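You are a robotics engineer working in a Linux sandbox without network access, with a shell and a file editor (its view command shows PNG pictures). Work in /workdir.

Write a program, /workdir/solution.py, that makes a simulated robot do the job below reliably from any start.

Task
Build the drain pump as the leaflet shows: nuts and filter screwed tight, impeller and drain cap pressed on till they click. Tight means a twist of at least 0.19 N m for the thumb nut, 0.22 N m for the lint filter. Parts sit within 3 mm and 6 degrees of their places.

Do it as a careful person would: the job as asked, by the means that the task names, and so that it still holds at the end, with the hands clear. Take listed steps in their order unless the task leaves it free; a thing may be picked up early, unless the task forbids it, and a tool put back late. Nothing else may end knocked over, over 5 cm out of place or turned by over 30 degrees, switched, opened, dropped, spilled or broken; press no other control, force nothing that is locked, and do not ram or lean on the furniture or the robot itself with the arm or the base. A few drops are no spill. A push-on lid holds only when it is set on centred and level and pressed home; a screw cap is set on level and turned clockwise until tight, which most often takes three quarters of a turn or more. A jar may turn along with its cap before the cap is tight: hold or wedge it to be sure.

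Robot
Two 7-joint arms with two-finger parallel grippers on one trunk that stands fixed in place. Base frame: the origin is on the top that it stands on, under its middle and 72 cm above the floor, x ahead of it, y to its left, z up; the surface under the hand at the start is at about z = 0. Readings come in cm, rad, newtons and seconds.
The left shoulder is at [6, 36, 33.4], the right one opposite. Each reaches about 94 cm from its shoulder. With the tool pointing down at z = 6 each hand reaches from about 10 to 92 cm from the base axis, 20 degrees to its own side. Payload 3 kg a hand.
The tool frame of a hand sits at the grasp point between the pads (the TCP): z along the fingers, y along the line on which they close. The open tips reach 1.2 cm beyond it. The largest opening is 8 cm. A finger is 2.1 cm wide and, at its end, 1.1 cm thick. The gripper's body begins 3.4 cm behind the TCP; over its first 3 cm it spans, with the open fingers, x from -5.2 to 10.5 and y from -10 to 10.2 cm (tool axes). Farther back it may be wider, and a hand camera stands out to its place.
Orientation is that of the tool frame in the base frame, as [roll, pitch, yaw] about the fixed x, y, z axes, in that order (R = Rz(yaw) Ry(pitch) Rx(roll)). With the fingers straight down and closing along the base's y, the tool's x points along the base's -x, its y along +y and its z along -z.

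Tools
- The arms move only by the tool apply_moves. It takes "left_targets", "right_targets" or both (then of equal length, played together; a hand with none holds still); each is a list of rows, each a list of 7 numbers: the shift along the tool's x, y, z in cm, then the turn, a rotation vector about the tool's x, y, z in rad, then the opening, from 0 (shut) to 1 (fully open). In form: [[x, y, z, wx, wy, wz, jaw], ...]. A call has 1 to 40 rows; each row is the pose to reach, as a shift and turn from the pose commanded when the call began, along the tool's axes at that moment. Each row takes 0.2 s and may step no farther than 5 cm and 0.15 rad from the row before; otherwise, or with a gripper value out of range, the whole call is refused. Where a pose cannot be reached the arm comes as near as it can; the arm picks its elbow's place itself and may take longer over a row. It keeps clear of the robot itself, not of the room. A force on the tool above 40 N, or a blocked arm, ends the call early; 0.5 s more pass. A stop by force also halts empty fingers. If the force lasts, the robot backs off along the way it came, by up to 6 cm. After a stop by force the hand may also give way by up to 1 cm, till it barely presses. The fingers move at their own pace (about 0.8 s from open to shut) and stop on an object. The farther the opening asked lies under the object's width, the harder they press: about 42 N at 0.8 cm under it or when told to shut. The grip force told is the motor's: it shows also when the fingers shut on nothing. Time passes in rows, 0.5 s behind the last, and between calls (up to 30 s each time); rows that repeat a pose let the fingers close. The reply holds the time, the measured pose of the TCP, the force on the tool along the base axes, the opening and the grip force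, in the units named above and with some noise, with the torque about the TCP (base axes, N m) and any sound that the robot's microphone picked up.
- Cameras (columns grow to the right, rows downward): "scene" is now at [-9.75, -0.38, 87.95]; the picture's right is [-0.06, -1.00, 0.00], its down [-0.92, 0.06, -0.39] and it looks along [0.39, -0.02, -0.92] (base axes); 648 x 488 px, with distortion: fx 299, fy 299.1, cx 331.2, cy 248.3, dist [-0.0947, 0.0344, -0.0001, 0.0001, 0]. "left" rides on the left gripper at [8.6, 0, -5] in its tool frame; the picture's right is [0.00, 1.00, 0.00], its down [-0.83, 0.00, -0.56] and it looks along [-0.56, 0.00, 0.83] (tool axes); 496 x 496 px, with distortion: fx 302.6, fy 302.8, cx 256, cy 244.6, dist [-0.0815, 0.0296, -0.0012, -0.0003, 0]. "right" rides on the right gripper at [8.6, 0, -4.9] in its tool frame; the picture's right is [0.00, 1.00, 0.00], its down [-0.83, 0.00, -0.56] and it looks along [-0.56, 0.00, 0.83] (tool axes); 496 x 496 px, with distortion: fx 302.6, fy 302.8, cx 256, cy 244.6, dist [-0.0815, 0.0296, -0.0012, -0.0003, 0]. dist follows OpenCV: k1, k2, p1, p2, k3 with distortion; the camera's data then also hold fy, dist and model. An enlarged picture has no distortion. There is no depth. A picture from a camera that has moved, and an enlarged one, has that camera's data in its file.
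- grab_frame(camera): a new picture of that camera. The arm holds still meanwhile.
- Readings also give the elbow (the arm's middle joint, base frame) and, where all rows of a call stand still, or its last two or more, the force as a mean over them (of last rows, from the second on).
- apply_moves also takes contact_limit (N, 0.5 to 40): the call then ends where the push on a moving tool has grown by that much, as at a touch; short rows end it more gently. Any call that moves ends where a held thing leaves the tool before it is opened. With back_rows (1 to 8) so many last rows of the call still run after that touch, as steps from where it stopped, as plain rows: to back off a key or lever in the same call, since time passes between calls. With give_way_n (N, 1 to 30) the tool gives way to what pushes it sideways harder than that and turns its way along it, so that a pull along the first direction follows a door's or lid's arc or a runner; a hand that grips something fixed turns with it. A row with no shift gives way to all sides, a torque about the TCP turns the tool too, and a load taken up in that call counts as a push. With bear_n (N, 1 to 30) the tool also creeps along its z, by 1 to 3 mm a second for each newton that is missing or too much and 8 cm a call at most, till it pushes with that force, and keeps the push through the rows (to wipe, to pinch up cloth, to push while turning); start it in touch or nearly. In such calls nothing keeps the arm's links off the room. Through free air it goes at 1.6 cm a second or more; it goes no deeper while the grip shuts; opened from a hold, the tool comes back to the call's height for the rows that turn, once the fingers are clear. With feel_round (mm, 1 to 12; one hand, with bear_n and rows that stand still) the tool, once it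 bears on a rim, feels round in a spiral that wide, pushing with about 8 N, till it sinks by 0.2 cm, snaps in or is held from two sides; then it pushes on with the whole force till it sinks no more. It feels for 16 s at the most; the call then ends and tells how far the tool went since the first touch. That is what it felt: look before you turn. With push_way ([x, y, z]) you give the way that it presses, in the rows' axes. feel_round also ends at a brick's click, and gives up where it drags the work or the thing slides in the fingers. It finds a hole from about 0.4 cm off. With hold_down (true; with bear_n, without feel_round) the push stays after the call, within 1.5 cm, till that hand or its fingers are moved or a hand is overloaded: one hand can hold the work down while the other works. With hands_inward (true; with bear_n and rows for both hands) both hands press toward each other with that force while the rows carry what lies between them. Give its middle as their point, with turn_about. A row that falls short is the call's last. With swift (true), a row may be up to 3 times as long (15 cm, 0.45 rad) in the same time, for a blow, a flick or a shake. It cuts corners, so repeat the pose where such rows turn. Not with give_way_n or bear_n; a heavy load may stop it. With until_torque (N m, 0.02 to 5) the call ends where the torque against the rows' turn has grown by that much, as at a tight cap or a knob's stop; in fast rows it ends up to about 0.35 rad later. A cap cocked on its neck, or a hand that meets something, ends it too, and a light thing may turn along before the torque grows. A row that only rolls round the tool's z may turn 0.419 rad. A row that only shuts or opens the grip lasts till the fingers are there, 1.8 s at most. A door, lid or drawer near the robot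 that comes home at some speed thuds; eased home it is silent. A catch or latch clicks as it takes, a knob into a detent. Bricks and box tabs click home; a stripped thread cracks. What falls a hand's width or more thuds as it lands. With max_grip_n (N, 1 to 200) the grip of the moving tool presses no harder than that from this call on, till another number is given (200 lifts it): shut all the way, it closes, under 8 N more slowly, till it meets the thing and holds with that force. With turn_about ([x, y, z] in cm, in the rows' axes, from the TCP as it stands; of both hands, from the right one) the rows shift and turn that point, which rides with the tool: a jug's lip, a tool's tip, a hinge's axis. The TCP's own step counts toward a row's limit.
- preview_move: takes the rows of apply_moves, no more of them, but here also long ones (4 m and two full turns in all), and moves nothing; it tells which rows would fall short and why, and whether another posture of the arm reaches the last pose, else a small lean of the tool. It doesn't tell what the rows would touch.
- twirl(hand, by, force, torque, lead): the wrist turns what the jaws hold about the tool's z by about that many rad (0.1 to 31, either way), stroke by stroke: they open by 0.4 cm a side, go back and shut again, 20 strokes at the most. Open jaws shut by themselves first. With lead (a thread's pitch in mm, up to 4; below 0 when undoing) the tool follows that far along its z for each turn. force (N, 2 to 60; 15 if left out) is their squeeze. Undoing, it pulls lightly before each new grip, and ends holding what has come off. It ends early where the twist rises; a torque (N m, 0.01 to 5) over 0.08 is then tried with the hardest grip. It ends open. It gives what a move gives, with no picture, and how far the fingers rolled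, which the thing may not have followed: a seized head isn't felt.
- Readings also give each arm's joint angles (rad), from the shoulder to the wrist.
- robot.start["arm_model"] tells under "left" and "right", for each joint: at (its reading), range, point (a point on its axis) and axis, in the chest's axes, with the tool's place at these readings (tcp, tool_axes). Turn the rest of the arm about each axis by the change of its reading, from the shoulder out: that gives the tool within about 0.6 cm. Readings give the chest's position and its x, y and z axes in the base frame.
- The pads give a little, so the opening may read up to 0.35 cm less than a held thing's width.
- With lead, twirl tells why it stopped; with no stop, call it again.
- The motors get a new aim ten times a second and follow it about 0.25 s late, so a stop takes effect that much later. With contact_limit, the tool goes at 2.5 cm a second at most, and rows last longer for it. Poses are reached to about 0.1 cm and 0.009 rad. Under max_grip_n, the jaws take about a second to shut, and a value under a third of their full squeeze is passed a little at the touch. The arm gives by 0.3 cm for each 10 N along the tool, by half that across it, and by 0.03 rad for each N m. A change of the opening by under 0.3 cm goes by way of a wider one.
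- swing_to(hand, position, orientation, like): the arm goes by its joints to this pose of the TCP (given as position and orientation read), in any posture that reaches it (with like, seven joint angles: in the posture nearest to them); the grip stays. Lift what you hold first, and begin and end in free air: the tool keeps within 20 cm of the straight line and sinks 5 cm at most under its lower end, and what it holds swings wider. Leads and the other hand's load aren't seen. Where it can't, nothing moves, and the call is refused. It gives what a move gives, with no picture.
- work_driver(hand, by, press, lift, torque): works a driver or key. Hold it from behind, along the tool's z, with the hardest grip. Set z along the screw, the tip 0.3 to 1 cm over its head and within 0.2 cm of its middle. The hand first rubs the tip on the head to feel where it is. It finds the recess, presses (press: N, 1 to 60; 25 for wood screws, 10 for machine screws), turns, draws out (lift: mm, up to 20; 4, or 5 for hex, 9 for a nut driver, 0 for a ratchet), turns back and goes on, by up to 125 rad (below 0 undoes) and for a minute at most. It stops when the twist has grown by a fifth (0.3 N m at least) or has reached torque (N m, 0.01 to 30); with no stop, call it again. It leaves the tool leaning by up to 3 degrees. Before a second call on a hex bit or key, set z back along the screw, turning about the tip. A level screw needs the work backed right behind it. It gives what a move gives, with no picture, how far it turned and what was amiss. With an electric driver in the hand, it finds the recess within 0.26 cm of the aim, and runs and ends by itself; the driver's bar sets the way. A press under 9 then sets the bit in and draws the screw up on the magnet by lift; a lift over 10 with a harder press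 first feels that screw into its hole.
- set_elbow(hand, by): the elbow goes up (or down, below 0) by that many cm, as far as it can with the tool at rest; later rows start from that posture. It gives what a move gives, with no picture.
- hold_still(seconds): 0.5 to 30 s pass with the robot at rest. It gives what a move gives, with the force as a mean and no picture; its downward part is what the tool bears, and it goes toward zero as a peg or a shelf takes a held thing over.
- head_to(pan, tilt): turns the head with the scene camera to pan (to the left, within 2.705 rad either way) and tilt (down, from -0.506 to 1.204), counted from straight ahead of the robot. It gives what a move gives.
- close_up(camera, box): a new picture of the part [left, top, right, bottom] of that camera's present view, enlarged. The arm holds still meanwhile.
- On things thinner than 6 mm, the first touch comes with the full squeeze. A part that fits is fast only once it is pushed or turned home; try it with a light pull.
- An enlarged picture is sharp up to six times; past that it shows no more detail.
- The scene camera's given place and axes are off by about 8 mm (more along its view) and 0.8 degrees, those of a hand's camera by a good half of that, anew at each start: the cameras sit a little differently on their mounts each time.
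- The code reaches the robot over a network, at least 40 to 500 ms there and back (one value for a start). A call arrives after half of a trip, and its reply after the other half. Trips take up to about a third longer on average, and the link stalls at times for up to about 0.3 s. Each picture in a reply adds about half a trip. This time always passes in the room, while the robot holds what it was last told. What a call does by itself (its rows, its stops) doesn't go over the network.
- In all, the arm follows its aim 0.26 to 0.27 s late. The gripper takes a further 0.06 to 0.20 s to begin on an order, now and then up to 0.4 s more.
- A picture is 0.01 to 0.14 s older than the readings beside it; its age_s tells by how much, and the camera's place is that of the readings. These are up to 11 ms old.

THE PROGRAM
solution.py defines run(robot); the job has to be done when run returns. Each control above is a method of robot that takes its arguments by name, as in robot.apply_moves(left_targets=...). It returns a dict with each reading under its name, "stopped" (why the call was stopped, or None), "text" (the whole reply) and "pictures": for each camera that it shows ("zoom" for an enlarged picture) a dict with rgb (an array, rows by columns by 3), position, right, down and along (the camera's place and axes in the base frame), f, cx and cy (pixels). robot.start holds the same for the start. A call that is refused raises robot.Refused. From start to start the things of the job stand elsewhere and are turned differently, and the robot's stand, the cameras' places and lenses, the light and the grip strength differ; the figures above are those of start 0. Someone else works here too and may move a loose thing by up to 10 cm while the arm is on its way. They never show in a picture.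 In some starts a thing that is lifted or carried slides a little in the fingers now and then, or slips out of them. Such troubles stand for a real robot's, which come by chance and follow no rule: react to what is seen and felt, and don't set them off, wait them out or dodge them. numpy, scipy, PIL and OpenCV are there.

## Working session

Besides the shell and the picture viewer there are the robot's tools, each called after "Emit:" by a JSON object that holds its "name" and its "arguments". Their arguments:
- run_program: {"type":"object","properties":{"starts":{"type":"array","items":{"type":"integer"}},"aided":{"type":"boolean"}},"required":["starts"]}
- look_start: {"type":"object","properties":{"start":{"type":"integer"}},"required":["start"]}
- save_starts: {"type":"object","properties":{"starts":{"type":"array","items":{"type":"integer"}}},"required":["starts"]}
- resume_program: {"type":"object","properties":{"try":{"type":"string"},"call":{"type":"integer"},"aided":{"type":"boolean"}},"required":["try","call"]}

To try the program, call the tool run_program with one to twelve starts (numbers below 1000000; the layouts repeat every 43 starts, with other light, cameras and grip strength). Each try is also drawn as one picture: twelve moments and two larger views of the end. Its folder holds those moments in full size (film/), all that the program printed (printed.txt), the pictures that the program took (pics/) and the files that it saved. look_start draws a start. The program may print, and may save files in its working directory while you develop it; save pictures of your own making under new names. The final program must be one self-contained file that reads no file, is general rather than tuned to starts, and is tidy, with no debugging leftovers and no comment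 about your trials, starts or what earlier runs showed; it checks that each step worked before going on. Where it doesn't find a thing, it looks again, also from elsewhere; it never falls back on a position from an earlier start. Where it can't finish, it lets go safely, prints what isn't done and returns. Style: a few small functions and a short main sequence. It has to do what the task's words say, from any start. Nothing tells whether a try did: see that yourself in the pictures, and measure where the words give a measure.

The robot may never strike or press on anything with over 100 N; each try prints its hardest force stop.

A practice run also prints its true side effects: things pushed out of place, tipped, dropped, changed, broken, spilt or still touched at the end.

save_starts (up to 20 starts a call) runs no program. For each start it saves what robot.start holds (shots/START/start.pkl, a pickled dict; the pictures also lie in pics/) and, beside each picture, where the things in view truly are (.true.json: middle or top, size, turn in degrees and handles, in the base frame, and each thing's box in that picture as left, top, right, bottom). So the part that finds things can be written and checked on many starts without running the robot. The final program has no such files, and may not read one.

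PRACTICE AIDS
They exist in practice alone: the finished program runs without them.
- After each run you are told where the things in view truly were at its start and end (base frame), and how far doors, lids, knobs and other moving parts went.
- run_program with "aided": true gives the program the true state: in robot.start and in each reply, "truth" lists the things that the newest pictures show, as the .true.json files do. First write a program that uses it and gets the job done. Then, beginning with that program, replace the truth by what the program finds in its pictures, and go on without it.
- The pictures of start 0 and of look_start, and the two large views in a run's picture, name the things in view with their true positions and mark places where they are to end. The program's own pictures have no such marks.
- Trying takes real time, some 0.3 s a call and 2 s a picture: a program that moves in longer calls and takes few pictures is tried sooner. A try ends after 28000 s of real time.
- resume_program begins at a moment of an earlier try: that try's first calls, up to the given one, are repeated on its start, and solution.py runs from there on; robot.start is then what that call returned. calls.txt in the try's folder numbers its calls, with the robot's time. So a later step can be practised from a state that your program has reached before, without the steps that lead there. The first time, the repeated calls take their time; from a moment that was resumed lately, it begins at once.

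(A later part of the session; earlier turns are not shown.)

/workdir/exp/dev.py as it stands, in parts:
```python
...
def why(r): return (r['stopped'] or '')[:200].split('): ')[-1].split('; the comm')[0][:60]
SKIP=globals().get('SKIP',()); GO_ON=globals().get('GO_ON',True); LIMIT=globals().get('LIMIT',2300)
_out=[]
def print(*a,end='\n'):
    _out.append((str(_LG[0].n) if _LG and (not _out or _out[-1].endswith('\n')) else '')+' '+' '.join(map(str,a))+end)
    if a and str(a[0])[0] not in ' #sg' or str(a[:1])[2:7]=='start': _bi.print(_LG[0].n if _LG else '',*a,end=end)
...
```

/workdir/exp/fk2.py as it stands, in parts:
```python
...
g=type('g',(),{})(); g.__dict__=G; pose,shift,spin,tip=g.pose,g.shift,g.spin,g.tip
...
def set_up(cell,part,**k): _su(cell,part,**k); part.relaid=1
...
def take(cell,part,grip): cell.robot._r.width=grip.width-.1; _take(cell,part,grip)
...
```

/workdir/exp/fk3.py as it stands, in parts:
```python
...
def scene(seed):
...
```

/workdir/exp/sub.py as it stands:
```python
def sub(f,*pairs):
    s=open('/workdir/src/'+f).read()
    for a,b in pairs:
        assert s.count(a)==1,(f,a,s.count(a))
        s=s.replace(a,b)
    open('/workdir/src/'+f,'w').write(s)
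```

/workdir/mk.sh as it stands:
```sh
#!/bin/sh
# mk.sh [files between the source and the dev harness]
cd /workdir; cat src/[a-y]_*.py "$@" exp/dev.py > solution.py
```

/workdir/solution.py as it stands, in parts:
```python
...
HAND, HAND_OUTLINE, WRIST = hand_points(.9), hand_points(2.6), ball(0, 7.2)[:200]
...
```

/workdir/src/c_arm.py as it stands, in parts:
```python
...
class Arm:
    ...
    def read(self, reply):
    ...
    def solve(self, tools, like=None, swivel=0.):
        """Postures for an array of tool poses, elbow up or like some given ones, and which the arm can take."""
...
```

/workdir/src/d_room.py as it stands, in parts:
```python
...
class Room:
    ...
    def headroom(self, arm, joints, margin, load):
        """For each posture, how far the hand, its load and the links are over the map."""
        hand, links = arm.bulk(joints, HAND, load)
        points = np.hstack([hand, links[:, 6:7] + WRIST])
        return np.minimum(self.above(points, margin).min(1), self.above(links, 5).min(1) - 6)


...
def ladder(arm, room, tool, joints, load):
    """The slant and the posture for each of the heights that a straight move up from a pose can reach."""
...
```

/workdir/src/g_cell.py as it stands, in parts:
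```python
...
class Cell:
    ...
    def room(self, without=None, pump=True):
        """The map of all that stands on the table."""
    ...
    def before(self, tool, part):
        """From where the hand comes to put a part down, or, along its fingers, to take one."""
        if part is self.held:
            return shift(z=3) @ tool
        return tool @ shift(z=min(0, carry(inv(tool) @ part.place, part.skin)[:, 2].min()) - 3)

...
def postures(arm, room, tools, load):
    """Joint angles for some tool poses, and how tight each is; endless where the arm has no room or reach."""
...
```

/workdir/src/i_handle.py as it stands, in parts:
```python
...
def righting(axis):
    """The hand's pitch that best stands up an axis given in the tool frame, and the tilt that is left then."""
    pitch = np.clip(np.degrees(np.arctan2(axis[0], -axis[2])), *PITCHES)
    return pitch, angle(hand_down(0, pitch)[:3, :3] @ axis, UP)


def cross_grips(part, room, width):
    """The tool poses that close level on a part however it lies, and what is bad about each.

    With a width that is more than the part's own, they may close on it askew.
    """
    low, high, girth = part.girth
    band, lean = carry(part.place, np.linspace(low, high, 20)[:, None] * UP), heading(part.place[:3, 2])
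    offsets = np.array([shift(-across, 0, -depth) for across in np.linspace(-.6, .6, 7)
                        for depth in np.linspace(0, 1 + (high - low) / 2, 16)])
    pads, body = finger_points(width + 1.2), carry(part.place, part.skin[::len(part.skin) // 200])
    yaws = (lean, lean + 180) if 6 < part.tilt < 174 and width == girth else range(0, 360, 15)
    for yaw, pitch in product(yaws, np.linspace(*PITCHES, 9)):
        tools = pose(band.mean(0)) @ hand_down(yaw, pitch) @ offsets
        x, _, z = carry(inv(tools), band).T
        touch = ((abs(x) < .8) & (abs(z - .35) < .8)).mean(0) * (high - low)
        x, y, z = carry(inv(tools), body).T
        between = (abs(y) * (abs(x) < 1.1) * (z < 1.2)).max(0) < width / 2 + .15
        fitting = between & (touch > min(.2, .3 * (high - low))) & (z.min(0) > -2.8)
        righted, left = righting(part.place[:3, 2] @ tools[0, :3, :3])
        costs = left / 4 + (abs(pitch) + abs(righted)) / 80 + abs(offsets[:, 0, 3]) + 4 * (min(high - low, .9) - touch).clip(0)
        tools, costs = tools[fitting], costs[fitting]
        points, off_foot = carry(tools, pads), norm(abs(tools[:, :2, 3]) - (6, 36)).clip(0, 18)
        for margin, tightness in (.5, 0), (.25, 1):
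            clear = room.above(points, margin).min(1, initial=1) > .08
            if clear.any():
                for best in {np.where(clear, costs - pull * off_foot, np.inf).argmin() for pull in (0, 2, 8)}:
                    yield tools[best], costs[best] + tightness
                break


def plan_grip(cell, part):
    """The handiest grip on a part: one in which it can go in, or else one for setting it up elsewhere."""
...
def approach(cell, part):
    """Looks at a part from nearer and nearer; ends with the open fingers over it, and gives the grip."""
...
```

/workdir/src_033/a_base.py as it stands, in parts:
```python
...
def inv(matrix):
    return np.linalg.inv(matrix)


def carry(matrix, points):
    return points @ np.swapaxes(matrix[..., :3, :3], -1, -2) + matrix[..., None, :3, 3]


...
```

```bash
cd /workdir && export OMP_NUM_THREADS=1 && cat > /tmp/a.py <<'E'
import sys; sys.argv=['x','0','0']
exec(open('/workdir/exp/fk3.py').read().split("if __name__=='__main__':")[0])
for seed in (6006,6000):
    cell,part,spot,tilt=scene(seed)
    for k in range(3):
        t=time.time(); grip=g.approach(cell,part); t1=time.time()-t
        g.take(cell,part,grip)
        a=cell.in_hand[:3,2]
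        print(seed,'tilt %.0f'%part.tilt,'width',grip.width,'pitch %.0f'%np.degrees(np.arcsin(grip.tool[2,0])),'tcp z %.1f'%grip.tool[2,3],'axis in hand',a,'tcp in part',g.inv(cell.in_hand)[:3,3],g.righting(a),'%.0fs'%t1)
        if grip.final: break
        g.set_up(cell,part); print('   put',round(part.tilt),'lowest %.1f'%g.carry(part.place,part.skin)[:,2].min(), 'tcp',cell.arm.tool[2,3]-4)
E
python3 /tmp/a.py
```

```text
6006 tilt 180 width 5.8 pitch -28 tcp z 7.1 axis in hand [ 0.5 -0.   0.9] tcp in part [ 0.6 -0.4  2. ] (np.float64(48.0), np.float64(103.99999999997142)) 9s
   put 104 lowest 0.9 tcp 7.90118607439892
6006 tilt 113 width 5.8 pitch 29 tcp z 6.8 axis in hand [0.6 0.  0.8] tcp in part [0.9 0.1 1.6] (np.float64(48.0), np.float64(94.37521594962045)) 4s
   put 94 lowest 0.9 tcp 6.4475419910556635
6006 tilt 113 width 5.8 pitch 29 tcp z 6.8 axis in hand [0.6 0.  0.8] tcp in part [0.9 0.1 1.6] (np.float64(48.0), np.float64(94.39021803146028)) 4s
   put 94 lowest 0.9 tcp 6.4480343978207415
6000 tilt 142 width 5.8 pitch 20 tcp z 8.1 axis in hand [ 0.3 -0.   0.9] tcp in part [-0.6 -0.2  1.3] (np.float64(48.0), np.float64(113.49999999995015)) 5s
   put 113 lowest -0.1 tcp 6.12033623345005
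6000 tilt 119 width 5.8 pitch 29 tcp z 6.6 axis in hand [0.5 0.  0.9] tcp in part [-0.9 -0.3  1. ] (np.float64(48.0), np.float64(100.34200061679218)) 5s
   put 100 lowest -0.1 tcp 6.5055804751059085
6000 tilt 119 width 5.8 pitch 29 tcp z 6.6 axis in hand [0.5 0.  0.9] tcp in part [-0.9 -0.3  1. ] (np.float64(48.0), np.float64(100.2199184422224)) 4s
   put 100 lowest -0.1 tcp 6.508710990039489
```

```bash
cd /workdir && export OMP_NUM_THREADS=1 && cat > /tmp/a.py <<'E'
import sys; sys.argv=['x','0','0']
exec(open('/workdir/exp/fk3.py').read().split("if __name__=='__main__':")[0])
import traceback
cell,part,spot,tilt=scene(6012)
print(cell.leaflet[:3,3],cell.motor[:3,3])
grip=g.plan_grip(cell,part); print(grip.arm.side,grip.tool,grip.width)
try: g.approach(cell,part)
except g.Trouble: print(traceback.format_exc()[-900:])
arm=cell.arm; print(arm.tool,arm.joints)
grip=g.plan_grip(cell,part); print(grip.arm.side,grip.tool,grip.width)
load=cell.load(7); room=cell.room()
j,t=g.postures(arm,cell.room(part),grip.tool[None],load); print(j,t)
goal=cell.before(grip.tool,part); print(goal); jj=arm.solve(goal[None],j[0])[0]
print(room.headroom(arm,jj,.25,load),room.headroom(arm,jj,1.,load),len(g.ladder(arm,room,goal,jj[0],load)),len(g.ladder(arm,room,arm.tool,arm.joints,load)))
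for s,p in g.ladder(arm,room,goal,jj[0],load)[::3]: print(s,room.headroom(arm,p[None],.25,load),room.headroom(arm,p[None],1.,load))
E
python3 /tmp/a.py
```

```text
[56.7 -0.2  0. ] [25.5 -3.   1. ]
left [[-0.1 -1.  -0.1 47.5]
 [-0.8  0.2 -0.6 35.9]
 [ 0.6  0.  -0.8  6.2]
 [ 0.   0.   0.   1. ]] 5.8
Traceback (most recent call last):
  File "/tmp/a.py", line 7, in <module>
    try: g.approach(cell,part)
         ~~~~~~~~~~^^^^^^^^^^^
  File "solution.py", line 1260, in approach
    cell.travel(grip.arm, [grip.tool], part=part)
    ~~~~~~~~~~~^^^^^^^^^^^^^^^^^^^^^^^^^^^^^^^^^^
  File "solution.py", line 819, in travel
    raise Trouble(f"the {arm.side} arm finds no way there")
Trouble: the left arm finds no way there

[[-0.3 -1.   0.  47.1]
 [-1.   0.3 -0.  33.8]
 [ 0.  -0.  -1.  19.2]
 [ 0.   0.   0.   1. ]] [ 0.1 -0.2  0.   2.7 -0.   0.6  1.4]
left [[-0.1 -1.  -0.1 47.5]
 [-0.8  0.2 -0.6 35.9]
 [ 0.6  0.  -0.8  6.2]
 [ 0.   0.   0.   1. ]] 5.8
[[-0.3  0.3  0.1  2.4  0.8  0.8  0.5]] [5.4]
[[-0.1 -1.  -0.1 48.1]
 [-0.8  0.2 -0.6 39.5]
 [ 0.6  0.  -0.8 10.8]
 [ 0.   0.   0.   1. ]]
[9.2] [-84.3] 31 31
0 [9.2] [-84.3]
0 [9.2] [-84.3]
0 [9.2] [-84.3]
0 [11.9] [-81.6]
0 [16.4] [-77.1]
0 [20.9] [-72.6]
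0 [25.4] [-68.1]
0 [29.9] [-63.6]
0 [34.4] [-59.1]
0 [38.9] [-54.6]
0 [43.4] [-50.1]
```

```bash
cd /workdir && export OMP_NUM_THREADS=1 && cat > /tmp/e.py <<'E'
exec(open('/workdir/exp/sub.py').read())
sub('i_handle.py',("& (z.min(0) > -2.8)","& ((z + 1.1 * (abs(x) > 3.5)).min(0) > -2.9)"))
E
python3 /tmp/e.py; ./fk.sh "0 3 4" "10 12 19" 70
```

```text
      1 layout 0
      1 The pump is built.
      1 calls 514 clock 666.3128888777305 real 121 cpu 122
      1  relays ['[48.  28.   0.4] 0 -0.15', '[48.  30.   0.9] 0 -0.15', '[ 32.   -14.     2.15] 0 -0.15', '[ 34.   -16.     2.25] 52 -0.15', '[ 34.   -16.     2.26] 33 -0.15']
      1 layout 3
      2 !! row unreachable left [30.5   2.   22.83] [[ 0.95 -0.23 -0.    2.62 -0.    0.75 -6.38]]
      2 !! row unreachable left [30.5   2.   19.83] [[ 0.95 -0.16 -0.    2.64 -0.    0.66 -6.38]]
      2 !! row unreachable left [30.5   2.   22.83] [[ 0.95 -0.23 -0.    2.62 -0.    0.75 -6.49]]
      2 !! row unreachable left [30.5   2.   19.83] [[ 0.95 -0.16 -0.    2.64 -0.    0.66 -6.49]]
      2 !! row unreachable left [30.5   2.   22.83] [[ 0.95 -0.23 -0.    2.62 -0.    0.75 -6.49]]
      2 !! row unreachable left [30.5   2.   19.83] [[ 0.95 -0.16 -0.    2.64 -0.    0.66 -6.49]]
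      1 The pump is built.
      1 calls 408 clock 493.350650115915 real 56 cpu 176
      1  relays ['[ 34.   -16.     4.54] 0 -0.15']
      1 layout 4
      2 !! row unreachable left [30.5  -3.   22.83] [[ 1.01 -0.11 -0.    2.49 -0.    0.76 -6.49]]
      2 !! row unreachable left [30.5  -3.   19.83] [[ 1.01 -0.05 -0.    2.51 -0.    0.68 -6.49]]
      2 !! row unreachable left [30.5  -3.   19.83] [[ 1.01 -0.05 -0.    2.51 -0.    0.68 -9.63]]
      1 !! row unreachable left [30.5  -3.   22.83] [[ 1.01 -0.11 -0.    2.49 -0.    0.76 -9.63]]
      2 !! row unreachable left [30.5  -3.   22.83] [[  1.01  -0.11  -0.     2.49  -0.     0.76 -12.77]]
      2 !! row unreachable left [30.5  -3.   19.83] [[  1.01  -0.05  -0.     2.51  -0.     0.68 -12.77]]
      1 !! row unreachable left [30.5  -3.   19.83] [[  1.01  -0.05  -0.     2.51  -0.     0.68 -13.51]]
      2 !! row unreachable left [30.5  -3.   19.83] [[  1.01  -0.05  -0.     2.51  -0.     0.68 -13.54]]
      1 !! row unreachable left [30.5  -3.   25.83] [[  1.01  -0.16  -0.     2.46  -0.     0.84 -13.54]]
      1 The pump is built.
      1 calls 468 clock 601.1727390158086 real 75 cpu 250
      1  relays ['[30.   12.    1.92] 0 -0.15', '[24.  16.   1.9] 0 -0.15', '[ 36.   -22.     4.54] 0 -0.15']
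      1 layout 10
      1 FAILED search right nut
      1 FAILED search filter
      1 The pump is built.
      1 calls 394 clock 464.89167057992285 real 81 cpu 80
      1  relays ['[24.   0.   1.9] 0 -0.15', '[ 36.   -36.     5.01] 0 -0.15', '[ 40.   -36.     2.15] 0 -0.15', '[ 40.   -38.     1.95] 0 -0.15']
      1 layout 12
      2 !! row unreachable right [30.5  12.   22.83] [[ 1.1   0.11 -0.    2.22 -0.    0.81  4.92]]
      2 !! row unreachable right [30.5  12.   19.83] [[ 1.1   0.16 -0.    2.24 -0.    0.74  4.92]]
      2 !! row unreachable right [30.5  12.   19.83] [[ 1.1   0.16 -0.    2.24  0.    0.74  8.06]]
      1 !! row unreachable right [30.5  12.   22.83] [[ 1.1   0.11 -0.    2.22  0.    0.81  8.06]]
      2 !! row unreachable right [30.5  12.   22.83] [[ 1.1   0.11 -0.    2.22  0.    0.81  4.92]]
      2 !! row unreachable right [30.5  12.   19.83] [[ 1.1   0.16 -0.    2.24  0.    0.74  4.92]]
      1 The pump is built.
      1 calls 501 clock 621.3308568508888 real 142 cpu 220
      1  relays ['[30.   26.    2.35] 90 -0.15', '[ 42.   -36.     1.27] 61 -0.15', '[ 38.  -34.    0.4] 0 -0.15', '[ 40.  -34.    0.9] 0 -0.15', '[40.   -4.    1.82] 0 -0.15']
      1 layout 19
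      1 The pump is built.
      1 calls 538 clock 686.4016292959654 real 169 cpu 386
      1  relays ['[32.   26.    1.75] 0 -0.15', '[38.   -6.    2.63] 113 -0.15', '[38.   -6.    2.15] 0 -0.15', '[40.   -6.    1.82] 0 -0.15', '[ 36.   -10.     4.55] 0 -0.15', '[24.   -6.    2.06] 10
```

```bash
cd /workdir && sed -i "s/globals().get('LIMIT',2300)/globals().get('LIMIT',3200)/" exp/dev.py && ./mk.sh && rm -rf src_035 && cp -r src src_035 && cp solution.py /tmp/sol_fk.py && grep -n "solution.py" exp/fake.py
```

```text
4:G={}; exec(compile(open('solution.py').read(),'solution.py','exec'),G)
```

Emit:
{"name": "run_program", "arguments": {"starts": [20,21,22,23,24,25,26,27]}}

```text
start 20: the simulator could not run this start; take another

start 21: the simulator could not run this start; take another

start 22: the simulator could not run this start; take another

start 23: the simulator could not run this start; take another

start 24: the simulator could not run this start; take another

start 25: the simulator could not run this start; take another

start 26: the simulator could not run this start; take another

start 27: the simulator could not run this start; take another
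```

```bash
cd /workdir; ls -lt runs | head -8; ps aux --sort=-%cpu | head -5 | cut -c1-160; free -m; df -h /workdir /tmp | cat; python3 -c "import ast;ast.parse(open('solution.py').read());print('ok')"
```

```text
total 312
drwxr-xr-x 4 agent agent 4096 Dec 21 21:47 035_start27
drwxr-xr-x 4 agent agent 4096 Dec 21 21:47 035_start22
drwxr-xr-x 4 agent agent 4096 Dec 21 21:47 035_start25
drwxr-xr-x 4 agent agent 4096 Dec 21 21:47 035_start24
drwxr-xr-x 4 agent agent 4096 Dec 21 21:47 035_start21
drwxr-xr-x 4 agent agent 4096 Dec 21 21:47 035_start26
drwxr-xr-x 4 agent agent 4096 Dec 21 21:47 035_start23
USER       PID %CPU %MEM    VSZ   RSS TTY      STAT START   TIME COMMAND
agent     4947 50.0  0.1   7112  4200 ?        R    21:56   0:00 ps aux --sort=-%cpu
root         1  0.7  0.3  68316 13596 ?        S<Ll 16:17   2:25 /process_api --firecracker-init --addr 0.0.0.0:2024 --max-ws-buffer-size 32768 --block-local-co
root      4640  0.6  0.0      0     0 ?        I    21:29   0:10 [kdamond.0]
               total        used        free      shared  buff/cache   available
Mem:            3987         353        3495          13         367        3633
Swap:              0           0           0
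Filesystem      Size  Used Avail Use% Mounted on
/dev/vda        252G  2.8G   79G   4% /
/dev/vda        252G  2.8G   79G   4% /
ok
```

```bash
cd /workdir && ls -la runs/035_start2[01] runs/035_start21/pics | head -50; for d in runs/035_*; do echo $d $(ls $d/pics | wc -l) $(ls -t --time-style=full-iso -l $d/pics | sed -n 2p | awk '{print $7,$9}'); done; cat runs/035_start21/*.txt 2>/dev/null | head
```

```text
runs/035_start20:
total 108
drwxr-xr-x  4 agent agent  4096 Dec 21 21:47 .
drwxr-xr-x 80 agent agent  4096 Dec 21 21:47 ..
drwxr-xr-x  2 agent agent  4096 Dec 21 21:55 .link
drwxr-xr-x  2 agent agent  4096 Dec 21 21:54 pics
-rw-r--r--  1 agent agent    57 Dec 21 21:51 printed.txt
-rw-r--r--  1 agent agent 89798 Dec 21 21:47 solution.py

runs/035_start21:
total 104
drwxr-xr-x  4 agent agent  4096 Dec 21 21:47 .
drwxr-xr-x 80 agent agent  4096 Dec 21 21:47 ..
drwxr-xr-x  2 agent agent  4096 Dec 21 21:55 .link
drwxr-xr-x  2 agent agent  4096 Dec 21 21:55 pics
-rw-r--r--  1 agent agent     0 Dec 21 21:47 printed.txt
-rw-r--r--  1 agent agent 89798 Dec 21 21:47 solution.py

runs/035_start21/pics:
total 9104
drwxr-xr-x 2 agent agent   4096 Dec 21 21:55 .
drwxr-xr-x 4 agent agent   4096 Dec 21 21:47 ..
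-rw-r--r-- 1 agent agent    274 Jan  1  1970 000_left.json
-rw-r--r-- 1 agent agent 305141 Jan  1  1970 000_left.png
-rw-r--r-- 1 agent agent    271 Jan  1  1970 000_right.json
-rw-r--r-- 1 agent agent 276336 Jan  1  1970 000_right.png
-rw-r--r-- 1 agent agent    272 Jan  1  1970 000_scene.json
-rw-r--r-- 1 agent agent 397325 Jan  1  1970 000_scene.png
-rw-r--r-- 1 agent agent    259 Jan  1  1970 016_scene.json
-rw-r--r-- 1 agent agent 382234 Jan  1  1970 016_scene.png
-rw-r--r-- 1 agent agent    188 Jan  1  1970 017_zoom.json
-rw-r--r-- 1 agent agent 376706 Jan  1  1970 017_zoom.png
-rw-r--r-- 1 agent agent    188 Jan  1  1970 018_zoom.json
-rw-r--r-- 1 agent agent 356180 Jan  1  1970 018_zoom.png
-rw-r--r-- 1 agent agent    188 Jan  1  1970 019_zoom.json
-rw-r--r-- 1 agent agent 357523 Jan  1  1970 019_zoom.png
-rw-r--r-- 1 agent agent    187 Jan  1  1970 020_zoom.json
-rw-r--r-- 1 agent agent 393581 Jan  1  1970 020_zoom.png
-rw-r--r-- 1 agent agent    199 Jan  1  1970 028_zoom.json
-rw-r--r-- 1 agent agent 309370 Jan  1  1970 028_zoom.png
-rw-r--r-- 1 agent agent    190 Jan  1  1970 032_zoom.json
-rw-r--r-- 1 agent agent 282165 Jan  1  1970 032_zoom.png
-rw-r--r-- 1 agent agent    193 Jan  1  1970 036_zoom.json
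-rw-r--r-- 1 agent agent 292387 Jan  1  1970 036_zoom.png
-rw-r--r-- 1 agent agent    192 Jan  1  1970 051_zoom.json
-rw-r--r-- 1 agent agent 281121 Jan  1  1970 051_zoom.png
-rw-r--r-- 1 agent agent    189 Jan  1  1970 054_zoom.json
-rw-r--r-- 1 agent agent 266073 Jan  1  1970 054_zoom.png
-rw-r--r-- 1 agent agent    198 Jan  1  1970 058_zoom.json
-rw-r--r-- 1 agent agent 294763 Jan  1  1970 058_zoom.png
runs/035_start20 46 00:00:00.000000000 000_left.json
runs/035_start21 60 00:00:00.000000000 000_left.json
runs/035_start22 58 00:00:00.000000000 000_left.json
runs/035_start23 52 00:00:00.000000000 000_left.json
runs/035_start24 50 00:00:00.000000000 000_left.json
runs/035_start25 60 00:00:00.000000000 000_left.json
runs/035_start26 58 00:00:00.000000000 000_left.json
runs/035_start27 58 00:00:00.000000000 000_left.json
```

Emit:
{"name": "run_program", "arguments": {"starts": [28,29,30,31,32,33,34,35]}}

```text
start 28: the program ran to its end; ended at 3201 s after 980 calls; force stops 1, the hardest at 40 N; side effects: none; picture: runs/036_start28/film.png
truly, at the start (base frame, cm): magnet rotor middle [17.9, 20.8, 3.5], turned -14.0 degrees; brass bearing middle [47.5, 38.3, 0.8], turned -43.0 degrees; shaft seal middle [25.7, -0.5, 1.5], turned -32.0 degrees; red housing seal middle [33.5, 33.5, 2.0], turned -90.0 degrees; pump housing middle [17.4, -11.4, 4.6], turned 112.0 degrees; green filter seal middle [40.9, 37.0, 2.0], turned -90.0 degrees; thumb nut middle [37.0, -17.8, 2.2], turned -179.0 degrees; thumb nut middle [42.3, -14.3, 2.2], turned 94.0 degrees; impeller middle [20.3, 0.5, 2.0], turned -24.0 degrees; lint filter middle [16.7, 14.4, 3.6], turned 73.0 degrees; drain cap middle [28.7, -23.4, 1.0], turned -49.0 degrees; pump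 leaflet middle [58.7, 8.6, 13.3], turned -95.0 degrees; pump motor middle [31.7, 12.0, 8.7], turned -90.0 degrees; blue work board middle [32.5, 12.0, 1.0], turned -90.0 degrees
truly, at the end (base frame, cm): brass bearing middle [30.4, 11.9, 7.4], turned -88.0 degrees; shaft seal middle [30.4, 11.9, 8.7], turned -9.0 degrees; red housing seal middle [30.5, 12.0, 7.4], turned -72.0 degrees; pump housing middle [18.3, -8.9, 4.7], turned 121.0 degrees; green filter seal middle [30.5, 11.9, 7.8], turned -31.0 degrees; thumb nut middle [30.4, 16.6, 16.3], turned -149.0 degrees; thumb nut middle [30.4, 7.4, 16.3], turned 139.0 degrees; impeller middle [30.4, 11.9, 10.1], turned -162.0 degrees; lint filter middle [46.9, 10.6, 3.0], turned -50.0 degrees; drain cap middle [28.7, -23.4, 1.0], turned -49.0 degrees
truly, parts that move: brown mailer right inner wall turns from 90 (shut) to 0 (open) degrees: 0 at the start, 0 to 0 on the way, 0 at the end
103 Trying again: the bearing slipped out of the fingers
221 Trying again: the impeller has slid between the fingers
290 Trying again: the red seal has slid between the fingers
348 Trying again: the fingers have met something at the housing
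360 Trying again: stopped in row 2 (left hand): the force on the tool changed by as much as was asked; the commanded pose now lies on the row's line, as far along as the tool got
374 Trying again: the fingers have met something at the housing
391 Trying again: the housing slipped out of the fingers
418 Trying again: the fingers have met something at the housing
432 Trying again: the fingers have met something at the housing
446 Trying again: the fingers have met something at the housing
459 Trying again: stopped in row 2 (left hand): the force on the tool changed by as much as was asked; the commanded pose now lies on the row's line, as far along as the tool got
459 FAILED the housing cannot be fitted
611 Trying again: the green seal is not on the pump
733 FAILED the green seal is nowhere to be seen
786 Trying again: the filter is not on the pump
809 Trying again: the filter is not where it was just seen
980 ions)
           ~~~~~~~~~^^^^^^^^^^^^^^^^^^^^^^^^^^^^^^^^^^^^^^^^^^
  File "solution.py", line 349, in play
    return self.read(self.robot.apply_moves(**{self.side + "_targets": [[*row, self.opening / 8] for row in rows]}, **options))
                     ~~~~~~~~~~~~~~~~~~~~~~^^^^^^^^^^^^^^^^^^^^^^^^^^^^^^^^^^^^^^^^^^^^^^^^^^^^^^^^^^^^^^^^^^^^^^^^^^^^^^^^^^^
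  File "solution.py", line 1667, in call
    if s.clock>LIMIT: raise TimeoutError
                      ^^^^^^^^^^^^^^^^^^
TimeoutError

980 calls 980 clock 3200.6 real 5073 cpu 2259

start 29: the program ran to its end; ended at 1844 s after 766 calls; force stops 0; side effects: none; picture: runs/036_start29/film.png
truly, at the start (base frame, cm): magnet rotor middle [40.6, 7.6, 4.5], turned -61.0 degrees; brass bearing middle [42.8, 1.7, 1.8], turned 37.0 degrees; shaft seal middle [26.2, 30.0, 1.5], turned -21.0 degrees; red housing seal middle [33.5, 23.5, 2.0], turned -90.0 degrees; pump housing middle [34.2, -18.0, 5.1], turned -35.0 degrees; green filter seal middle [40.9, 27.0, 2.0], turned -90.0 degrees; thumb nut middle [15.9, 6.9, 1.2], turned -78.0 degrees; thumb nut middle [19.2, -7.5, 1.2], turned -54.0 degrees; impeller middle [22.6, 22.5, 2.0], turned -7.0 degrees; lint filter middle [16.7, -14.8, 3.6], turned -157.0 degrees; drain cap middle [21.6, -30.8, 0.9], turned 0.0 degrees; pump leaflet middle [60.1, 3.3, 13.3], turned -86.0 degrees; pump motor middle [31.7, 2.0, 8.7], turned -90.0 degrees; blue work board middle [32.5, 2.0, 1.0], turned -90.0 degrees
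truly, at the end (base frame, cm): magnet rotor middle [30.4, 2.0, 6.7], turned 46.0 degrees; pump housing middle [30.6, 2.0, 11.6], turned -91.0 degrees; green filter seal middle [30.3, 2.0, 15.3], turned -149.0 degrees; thumb nut middle [30.4, 6.6, 16.3], turned 165.0 degrees; thumb nut middle [30.3, -2.6, 16.3], turned 0.0 degrees; lint filter middle [30.3, 2.0, 15.5], turned -153.0 degrees; drain cap middle [39.8, -25.9, 2.0], turned -26.0 degrees
truly, parts that move: door lever turns from 0 (shut) to 40 (open) degrees: -0 at the start, -0 to -0 on the way, -0 at the end
501 Trying again: the fingers have met something at the drain cap
562 Trying again: the right arm finds no way there
573 Trying again: the right arm finds no way there
598 Trying again: the drain cap is not where it was just seen
762 FAILED the drain cap is nowhere to be seen
762 The pump is built.
766 calls 766 clock 1844.3 real 2569 cpu 337

start 30: the program ran to its end; ended at 1592 s after 632 calls; force stops 0; side effects: none; picture: runs/036_start30/film.png
truly, at the start (base frame, cm): magnet rotor middle [48.3, 30.4, 3.5], turned 69.0 degrees; brass bearing middle [15.6, 18.6, 0.8], turned -88.0 degrees; shaft seal middle [18.8, 25.7, 0.5], turned -76.0 degrees; red housing seal middle [33.5, 23.5, 2.0], turned -90.0 degrees; pump housing middle [31.7, -17.1, 5.1], turned 87.0 degrees; green filter seal middle [40.9, 27.0, 2.0], turned -90.0 degrees; thumb nut middle [17.1, -8.9, 1.2], turned -166.0 degrees; thumb nut middle [22.8, 5.6, 2.2], turned 91.0 degrees; impeller middle [24.7, 31.5, 2.0], turned -100.0 degrees; lint filter middle [31.9, -34.9, 2.8], turned -156.0 degrees; drain cap middle [23.1, -26.7, 2.0], turned -105.0 degrees; pump leaflet middle [58.3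, -6.2, 13.3], turned -91.0 degrees; pump motor middle [31.7, 2.0, 8.7], turned -90.0 degrees; blue work board middle [32.5, 2.0, 1.0], turned -90.0 degrees
truly, at the end (base frame, cm): magnet rotor middle [30.4, 2.0, 6.7], turned 166.0 degrees; red housing seal middle [30.4, 2.0, 7.4], turned -149.0 degrees; pump housing middle [30.6, 1.9, 11.7], turned -91.0 degrees; green filter seal middle [30.4, 2.0, 15.3], turned -149.0 degrees; thumb nut middle [30.4, 6.6, 16.3], turned 150.0 degrees; thumb nut middle [30.4, -2.6, 16.3], turned 36.0 degrees; lint filter middle [30.4, 2.0, 15.5], turned 134.0 degrees; drain cap middle [27.0, -1.3, 11.9], turned 95.0 degrees
truly, parts that move: door lever turns from 0 (shut) to 40 (open) degrees: -0 at the start, -0 to -0 on the way, -0 at the end
321 Trying again: there is no room for the fingers at the right nut
346 Trying again: the right nut is not where it was just seen
627 The pump is built.
632 calls 632 clock 1592.2 real 2365 cpu 346

start 31: the program ran to its end; ended at 1582 s after 598 calls; force stops 0; side effects: none; picture: runs/036_start31/film.png
truly, at the start (base frame, cm): magnet rotor middle [18.0, 18.5, 3.5], turned 30.0 degrees; brass bearing middle [40.5, 35.6, 0.8], turned 137.0 degrees; shaft seal middle [20.6, 24.2, 1.5], turned -74.0 degrees; red housing seal middle [33.5, 23.5, 2.0], turned -90.0 degrees; pump housing middle [39.3, -25.1, 5.1], turned -176.0 degrees; green filter seal middle [40.9, 27.0, 2.0], turned -90.0 degrees; thumb nut middle [24.7, -24.0, 2.2], turned 93.0 degrees; thumb nut middle [20.5, 7.4, 2.2], turned 140.0 degrees; impeller middle [23.2, 30.5, 2.0], turned 62.0 degrees; lint filter middle [24.4, -14.8, 4.6], turned 170.0 degrees; drain cap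 middle [23.2, -1.0, 2.0], turned 18.0 degrees; pump leaflet middle [59.4, 1.5, 13.3], turned -95.0 degrees; pump motor middle [31.7, 2.0, 8.7], turned -90.0 degrees; blue work board middle [32.5, 2.0, 1.0], turned -90.0 degrees
truly, at the end (base frame, cm): brass bearing middle [30.4, 2.0, 7.4], turned 123.0 degrees; red housing seal middle [30.3, 1.9, 7.4], turned -139.0 degrees; pump housing middle [30.5, 2.0, 11.7], turned -91.0 degrees; green filter seal middle [30.2, 2.1, 15.3], turned -149.0 degrees; thumb nut middle [30.2, -2.6, 16.3], turned -172.0 degrees; thumb nut middle [30.4, 6.6, 16.3], turned 18.0 degrees; lint filter middle [30.2, 2.0, 15.5], turned -156.0 degrees; drain cap middle [26.9, -1.3, 11.9], turned -29.0 degrees
truly, parts that move: door lever turns from 0 (shut) to 40 (open) degrees: -0 at the start, -0 to -0 on the way, -0 at the end
425 Trying again: the filter is not where it was just seen
593 The pump is built.
598 calls 598 clock 1581.7 real 2346 cpu 349

start 32: the program ran to its end; ended at 1670 s after 643 calls; force stops 0; side effects: none; picture: runs/036_start32/film.png
truly, at the start (base frame, cm): magnet rotor middle [39.6, 2.8, 4.5], turned -21.0 degrees; brass bearing middle [20.2, -23.2, 1.8], turned 179.0 degrees; shaft seal middle [36.0, 28.6, 1.1], turned -115.0 degrees; red housing seal middle [28.5, 18.5, 2.0], turned -90.0 degrees; pump housing middle [33.0, -26.0, 5.1], turned -73.0 degrees; green filter seal middle [35.9, 22.0, 2.0], turned -90.0 degrees; thumb nut middle [24.2, -38.1, 1.2], turned -147.0 degrees; thumb nut middle [30.8, -36.7, 1.2], turned 154.0 degrees; impeller middle [25.0, 29.0, 1.6], turned -41.0 degrees; lint filter middle [9.5, -15.2, 3.6], turned 120.0 degrees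; drain cap middle [39.7, -16.2, 2.0], turned 161.0 degrees; pump leaflet middle [54.6, -2.8, 13.3], turned -88.0 degrees; pump motor middle [26.7, -3.0, 8.7], turned -90.0 degrees
truly, at the end (base frame, cm): red housing seal middle [25.3, -3.0, 7.4], turned 116.0 degrees; pump housing middle [25.6, -3.0, 11.7], turned -91.0 degrees; green filter seal middle [25.4, -3.0, 15.3], turned -33.0 degrees; thumb nut middle [25.4, 1.7, 16.3], turned 117.0 degrees; thumb nut middle [25.4, -7.5, 16.3], turned -108.0 degrees; lint filter middle [25.3, -3.0, 15.5], turned 106.0 degrees; drain cap middle [22.0, -6.2, 11.9], turned 139.0 degrees
truly, parts that move: door lever turns from 0 (shut) to 40 (open) degrees: -0 at the start, -0 to -0 on the way, -0 at the end
256 Trying again: the red seal slipped out of the fingers
637 The pump is built.
643 calls 643 clock 1669.8 real 2439 cpu 343

start 33: the program ran to its end; ended at 1566 s after 633 calls; force stops 0; side effects: none; picture: runs/036_start33/film.png
truly, at the start (base frame, cm): magnet rotor middle [43.1, 5.4, 4.5], turned -99.0 degrees; brass bearing middle [19.1, 26.6, 1.2], turned -24.0 degrees; shaft seal middle [26.1, -4.8, 1.5], turned -147.0 degrees; red housing seal middle [33.5, 33.5, 2.0], turned -90.0 degrees; pump housing middle [15.6, -18.5, 4.1], turned 140.0 degrees; green filter seal middle [40.9, 37.0, 2.0], turned -90.0 degrees; thumb nut middle [14.5, -1.0, 1.2], turned -89.0 degrees; thumb nut middle [41.1, 16.7, 2.2], turned -118.0 degrees; impeller middle [43.1, 45.5, 1.0], turned 121.0 degrees; lint filter middle [37.5, -8.8, 4.6], turned 129.0 degrees; drain cap middle [18.3, -0.1, 1.0], turned 79.0 degrees; pump leaflet middle [58.7, 15.0, 13.3], turned -90.0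 degrees
truly, at the end (base frame, cm): red housing seal middle [30.5, 11.9, 7.4], turned -139.0 degrees; pump housing middle [30.7, 11.9, 11.7], turned -91.0 degrees; green filter seal middle [30.5, 11.9, 15.3], turned 112.0 degrees; thumb nut middle [30.5, 16.5, 16.3], turned 145.0 degrees; thumb nut middle [30.4, 7.3, 16.3], turned -39.0 degrees; impeller middle [30.5, 11.9, 10.1], turned -34.0 degrees; lint filter middle [30.4, 11.9, 15.5], turned 132.0 degrees; drain cap middle [27.1, 8.7, 11.9], turned 173.0 degrees
628 The pump is built.
633 calls 633 clock 1566.2 real 2568 cpu 253

start 34: the program ran to its end; ended at 1460 s after 610 calls; force stops 0; side effects: none; picture: runs/036_start34/film.png
truly, at the start (base frame, cm): magnet rotor middle [22.0, 28.6, 4.5], turned 117.0 degrees; brass bearing middle [18.1, 15.5, 0.8], turned -34.0 degrees; shaft seal middle [13.9, 1.0, 0.5], turned 150.0 degrees; red housing seal middle [33.5, 23.5, 2.0], turned -90.0 degrees; pump housing middle [38.2, -14.0, 5.1], turned -90.0 degrees; green filter seal middle [40.9, 27.0, 2.0], turned -90.0 degrees; thumb nut middle [33.7, -24.7, 2.2], turned -55.0 degrees; thumb nut middle [15.2, -18.8, 1.2], turned 159.0 degrees; impeller middle [49.3, 31.8, 1.0], turned -170.0 degrees; lint filter middle [20.3, -28.9, 4.6], turned 39.0 degrees; drain cap middle [28.9, -10.3, 2.0], turned 34.0 degrees; pump leaflet middle [59.6, 3.1, 13.3], turned -91.0 degrees
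truly, at the end (base frame, cm): red housing seal middle [30.4, 2.1, 7.4], turned -42.0 degrees; pump housing middle [30.7, 2.1, 11.6], turned -90.0 degrees; green filter seal middle [30.4, 2.2, 15.3], turned -16.0 degrees; thumb nut middle [30.4, -2.5, 16.3], turned -45.0 degrees; thumb nut middle [30.4, 6.7, 16.3], turned 124.0 degrees; impeller middle [30.4, 2.1, 10.1], turned 149.0 degrees; lint filter middle [30.4, 2.1, 15.5], turned 70.0 degrees; drain cap middle [27.1, -1.2, 11.9], turned -59.0 degrees
truly, parts that move: door lever turns from 0 (shut) to 40 (open) degrees: -0 at the start, -0 to -0 on the way, -0 at the end
400 Trying again: the green seal slipped out of the fingers
605 The pump is built.
610 calls 610 clock 1459.6 real 2193 cpu 273

start 35: the program ran to its end; ended at 1846 s after 776 calls; force stops 0; side effects: none; picture: runs/036_start35/film.png
truly, at the start (base frame, cm): magnet rotor middle [48.6, 16.8, 1.9], turned 105.0 degrees; brass bearing middle [40.9, 46.1, 0.8], turned 79.0 degrees; shaft seal middle [15.2, -2.7, 0.5], turned -119.0 degrees; red housing seal middle [33.5, 33.5, 2.0], turned -90.0 degrees; pump housing middle [19.5, -14.6, 5.1], turned 152.0 degrees; green filter seal middle [40.9, 37.0, 2.0], turned -90.0 degrees; thumb nut middle [15.5, 19.0, 1.2], turned -135.0 degrees; thumb nut middle [15.4, 7.4, 1.2], turned -129.0 degrees; impeller middle [21.1, 18.1, 2.0], turned 96.0 degrees; lint filter middle [34.9, -24.8, 2.7], turned 14.0 degrees; drain cap middle [20.7, -4.4, 2.0], turned 26.0 degrees; pump leaflet middle [60.5, 6.3, 13.3], turned -90.0 degrees
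truly, at the end (base frame, cm): magnet rotor middle [30.5, 12.0, 6.7], turned 66.0 degrees; red housing seal middle [30.4, 12.0, 7.4], turned -136.0 degrees; pump housing middle [30.6, 12.0, 11.6], turned -90.0 degrees; green filter seal middle [30.4, 12.0, 15.3], turned -13.0 degrees; thumb nut middle [30.5, 16.6, 16.3], turned 128.0 degrees; thumb nut middle [30.4, 7.4, 16.3], turned -132.0 degrees; lint filter middle [30.4, 12.0, 15.5], turned -36.0 degrees; drain cap middle [27.1, 8.7, 11.9], turned 142.0 degrees
truly, parts that move: door lever turns from 0 (shut) to 40 (open) degrees: -0 at the start, -0 to -0 on the way, -0 at the end
73 Trying again: the rotor slipped out of the fingers
121 Trying again: the rotor is not where it was just seen
189 Trying again: the rotor is not where it was just seen
264 Trying again: the bearing slipped out of the fingers
770 The pump is built.
776 calls 776 clock 1846.0 real 2574 cpu 434
```

```bash
cd /workdir; sed -n '/# .* housing t/,/FAILED/p' runs/036_start28/out.txt | cut -c1-170; head -16 runs/036_start28/out.txt | cut -c1-120; echo; sed -n '/# .* drain cap t/,$p' runs/036_start29/out.txt | cut -c1-170 | head -90; grep noted runs/036_start29/out.txt
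```

```text
329 # 329 housing t 616.7
342    far 0.59 [ 17.72 -11.35   4.69] 13
346    near 0.58 0.56 [ 17.72 -11.35   4.66] 13 left cross 179
348 Trying again: the fingers have met something at the housing
353    refind 0.58 [30.54 11.98  1.03] 0.13
356    far 0.64 [ 17.72 -11.37   4.66] 13
359    near 0.53 0.61 [ 17.74 -11.41   4.69] 13 left cross -15
360 Trying again: stopped in row 2 (left hand): the force on the tool changed by as much as was asked; the commanded pose now lies on the row's line, as far along as the 
365    refind 0.58 [30.54 11.96  1.03] 0.05
368    far 0.62 [ 17.64 -11.3    4.65] 13
372    near 0.54 0.57 [ 17.65 -11.32   4.63] 13 left cross -1
374 Trying again: the fingers have met something at the housing
379    refind 0.56 [30.55 11.98  1.03] 0.03
382    far 0.64 [ 17.62 -11.31   4.64] 13
385    near 0.54 0.51 [ 17.64 -11.3    4.63] 13 left cross 150
388    gap 5.79 6.7 False
391 Trying again: the housing slipped out of the fingers
396    refind 0.58 [30.54 11.96  1.03] 0.09
402    candidate 0.20 [18.08 -8.47  5.09] 0
402    candidate 0.09 [33.06  8.72  6.09] 0
402    candidate 0.57 [18.46 -9.38  5.07] 23
409    far 0.36 [18.51 -9.06  4.83] 19
412    far 0.40 [18.82 -8.83  4.93] 24
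416    near 0.41 0.45 [18.82 -8.83  4.91] 24 left cross 0
418 Trying again: the fingers have met something at the housing
423    refind 0.58 [30.53 11.97  1.03] 0.14
426    far 0.63 [18.82 -8.84  4.94] 24
430    near 0.64 0.62 [18.82 -8.83  4.95] 24 left cross -1
432 Trying again: the fingers have met something at the housing
437    refind 0.57 [30.57 11.95  1.03] 0.08
440    far 0.61 [18.79 -8.82  4.9 ] 22
444    near 0.58 0.55 [18.78 -8.81  4.89] 22 left cross -180
446 Trying again: the fingers have met something at the housing
451    refind 0.58 [30.54 11.99  1.03] 0.14
454    far 0.63 [18.65 -8.79  4.86] 20
458    near 0.60 0.54 [18.65 -8.8   4.84] 20 left cross 180
459 Trying again: stopped in row 2 (left hand): the force on the tool changed by as much as was asked; the commanded pose now lies on the row's line, as far along as the 
459 FAILED the housing cannot be fitted
15    survey 0.72
29    calib right 0.59 [30.43 11.96  1.02] -0.17
46    calib left 0.60 [30.56 12.02  1.03] 0.13
46    noted bearing 0.57 [47.77 38.51  0.8 ] 0
46    noted shaft seal 0.70 [25.7  -0.54  1.48] 0
46    noted impeller 0.74 [20.27  0.47  1.99] 0
46    noted red seal 0.87 [33.67 33.72  2.04] 0
46    noted left nut 0.69 [ 37.05 -17.94   2.2 ] 0
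46    noted right nut 0.70 [ 42.42 -14.45   2.2 ] 0
46    noted green seal 0.61 [41.14 37.24  2.03] 0
46    noted drain cap 0.86 [ 28.69 -23.56   1.  ] 0
46    noted rotor 0.76 [17.89 20.9   3.49] 0
46    noted housing 0.69 [ 17.46 -11.42   5.  ] 13
46    noted filter 0.52 [16.62 14.44  4.05] 16
46 # 46 rotor t 81.1
57    far 0.67 [17.85 20.76  3.49] 0

489 # 489 drain cap t 1209.8
492    far 0.81 [ 21.69 -30.64   0.99] 90
499    near 0.85 0.82 [ 21.7  -30.62   1.02] 90 left cross -120
501 Trying again: the fingers have met something at the drain cap
507    refind 0.66 [30.33  2.2   0.98] -0.68
510    far 0.75 [ 21.71 -30.55   1.01] 90
514    near 0.74 0.66 [ 21.68 -30.6    0.95] 90 left cross 60
519    gap 2.24 2.9773867856549976 False
525    set up [ 35.99 -25.96   1.95] 90 -0.00
539    far 0.83 [ 35.97 -26.03   2.04] 89
543    near 0.88 0.86 [ 35.96 -26.01   2.  ] 90 right cross 86
548    gap 1.68 1.8 True
562 Trying again: the right arm finds no way there
571    set up [ 39.95 -26.03   2.25] 14 0.02
573 Trying again: the right arm finds no way there
579    refind 0.57 [30.29  2.11  0.98] -1.03
582    far 0.81 [ 39.87 -25.86   2.3 ] 5
585    near 0.56 0.52 [ 39.83 -25.86   1.86] 0 right cross 150
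598    near 0.45 0.26 [ 39.81 -25.84   1.86] 0 left final -131
598 Trying again: the drain cap is not where it was just seen
604    refind 0.65 [30.33  2.19  0.98] -0.68
608    far 0.59 [ 40.06 -25.65   2.35] 49
611    far 0.49 [ 39.84 -25.74   1.86] 0
619    candidate 0.71 [ 39.8  -25.88   1.86] 0
627    far 0.57 [ 39.7  -25.87   2.35] 49
630    far 0.45 [ 39.87 -25.68   1.86] 0
630    candidate 0.64 [ 39.73 -25.85   2.22] 11
633    far 0.58 [ 40.03 -25.81   2.34] 47
636    far 0.43 [ 39.9  -25.73   1.85] 180
646    candidate 0.67 [ 39.8  -25.87   1.86] 0
646    candidate 0.68 [ 39.67 -25.81   2.22] 8
658    candidate 0.42 [ 39.83 -25.87   1.86] 0
658    candidate 0.54 [ 39.76 -25.65   2.24] 30
661    candidate 0.64 [ 39.79 -25.96   1.86] 0
661    candidate 0.62 [ 39.79 -25.96   1.86] 0
664    candidate 0.58 [ 39.69 -25.77   1.86] 0
664    candidate 0.59 [ 39.69 -25.77   1.86] 0
667    candidate 0.61 [ 39.97 -25.94   1.86] 0
667    candidate 0.61 [ 39.51 -24.54   1.86] 81
670    candidate 0.71 [ 39.85 -25.61   1.86] 0
670    candidate 0.73 [ 39.86 -25.61   1.86] 0
762 FAILED the drain cap is nowhere to be seen
762 The pump is built.
766 calls 766 clock 1844.3 real 2569 cpu 337
45    noted shaft seal 0.66 [26.35 30.5   1.51] 0
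45    noted impeller 0.72 [22.67 22.92  1.99] 0
45    noted red seal 0.85 [33.75 23.92  2.03] 0
45    noted housing 0.63 [ 33.91 -18.16   4.95] 0
45    noted left nut 0.71 [15.79  7.22  1.2 ] 0
45    noted right nut 0.75 [19.04 -7.29  1.2 ] 0
45    noted green seal 0.78 [41.27 27.44  2.04] 0
45    noted filter 0.58 [ 16.45 -14.64   3.6 ] 0
45    noted drain cap 0.62 [ 20.76 -30.29   2.02] 6
45    noted rotor 0.59 [40.76  7.84  4.46] 0
45    noted bearing 0.60 [42.94  1.89  1.75] 0
```

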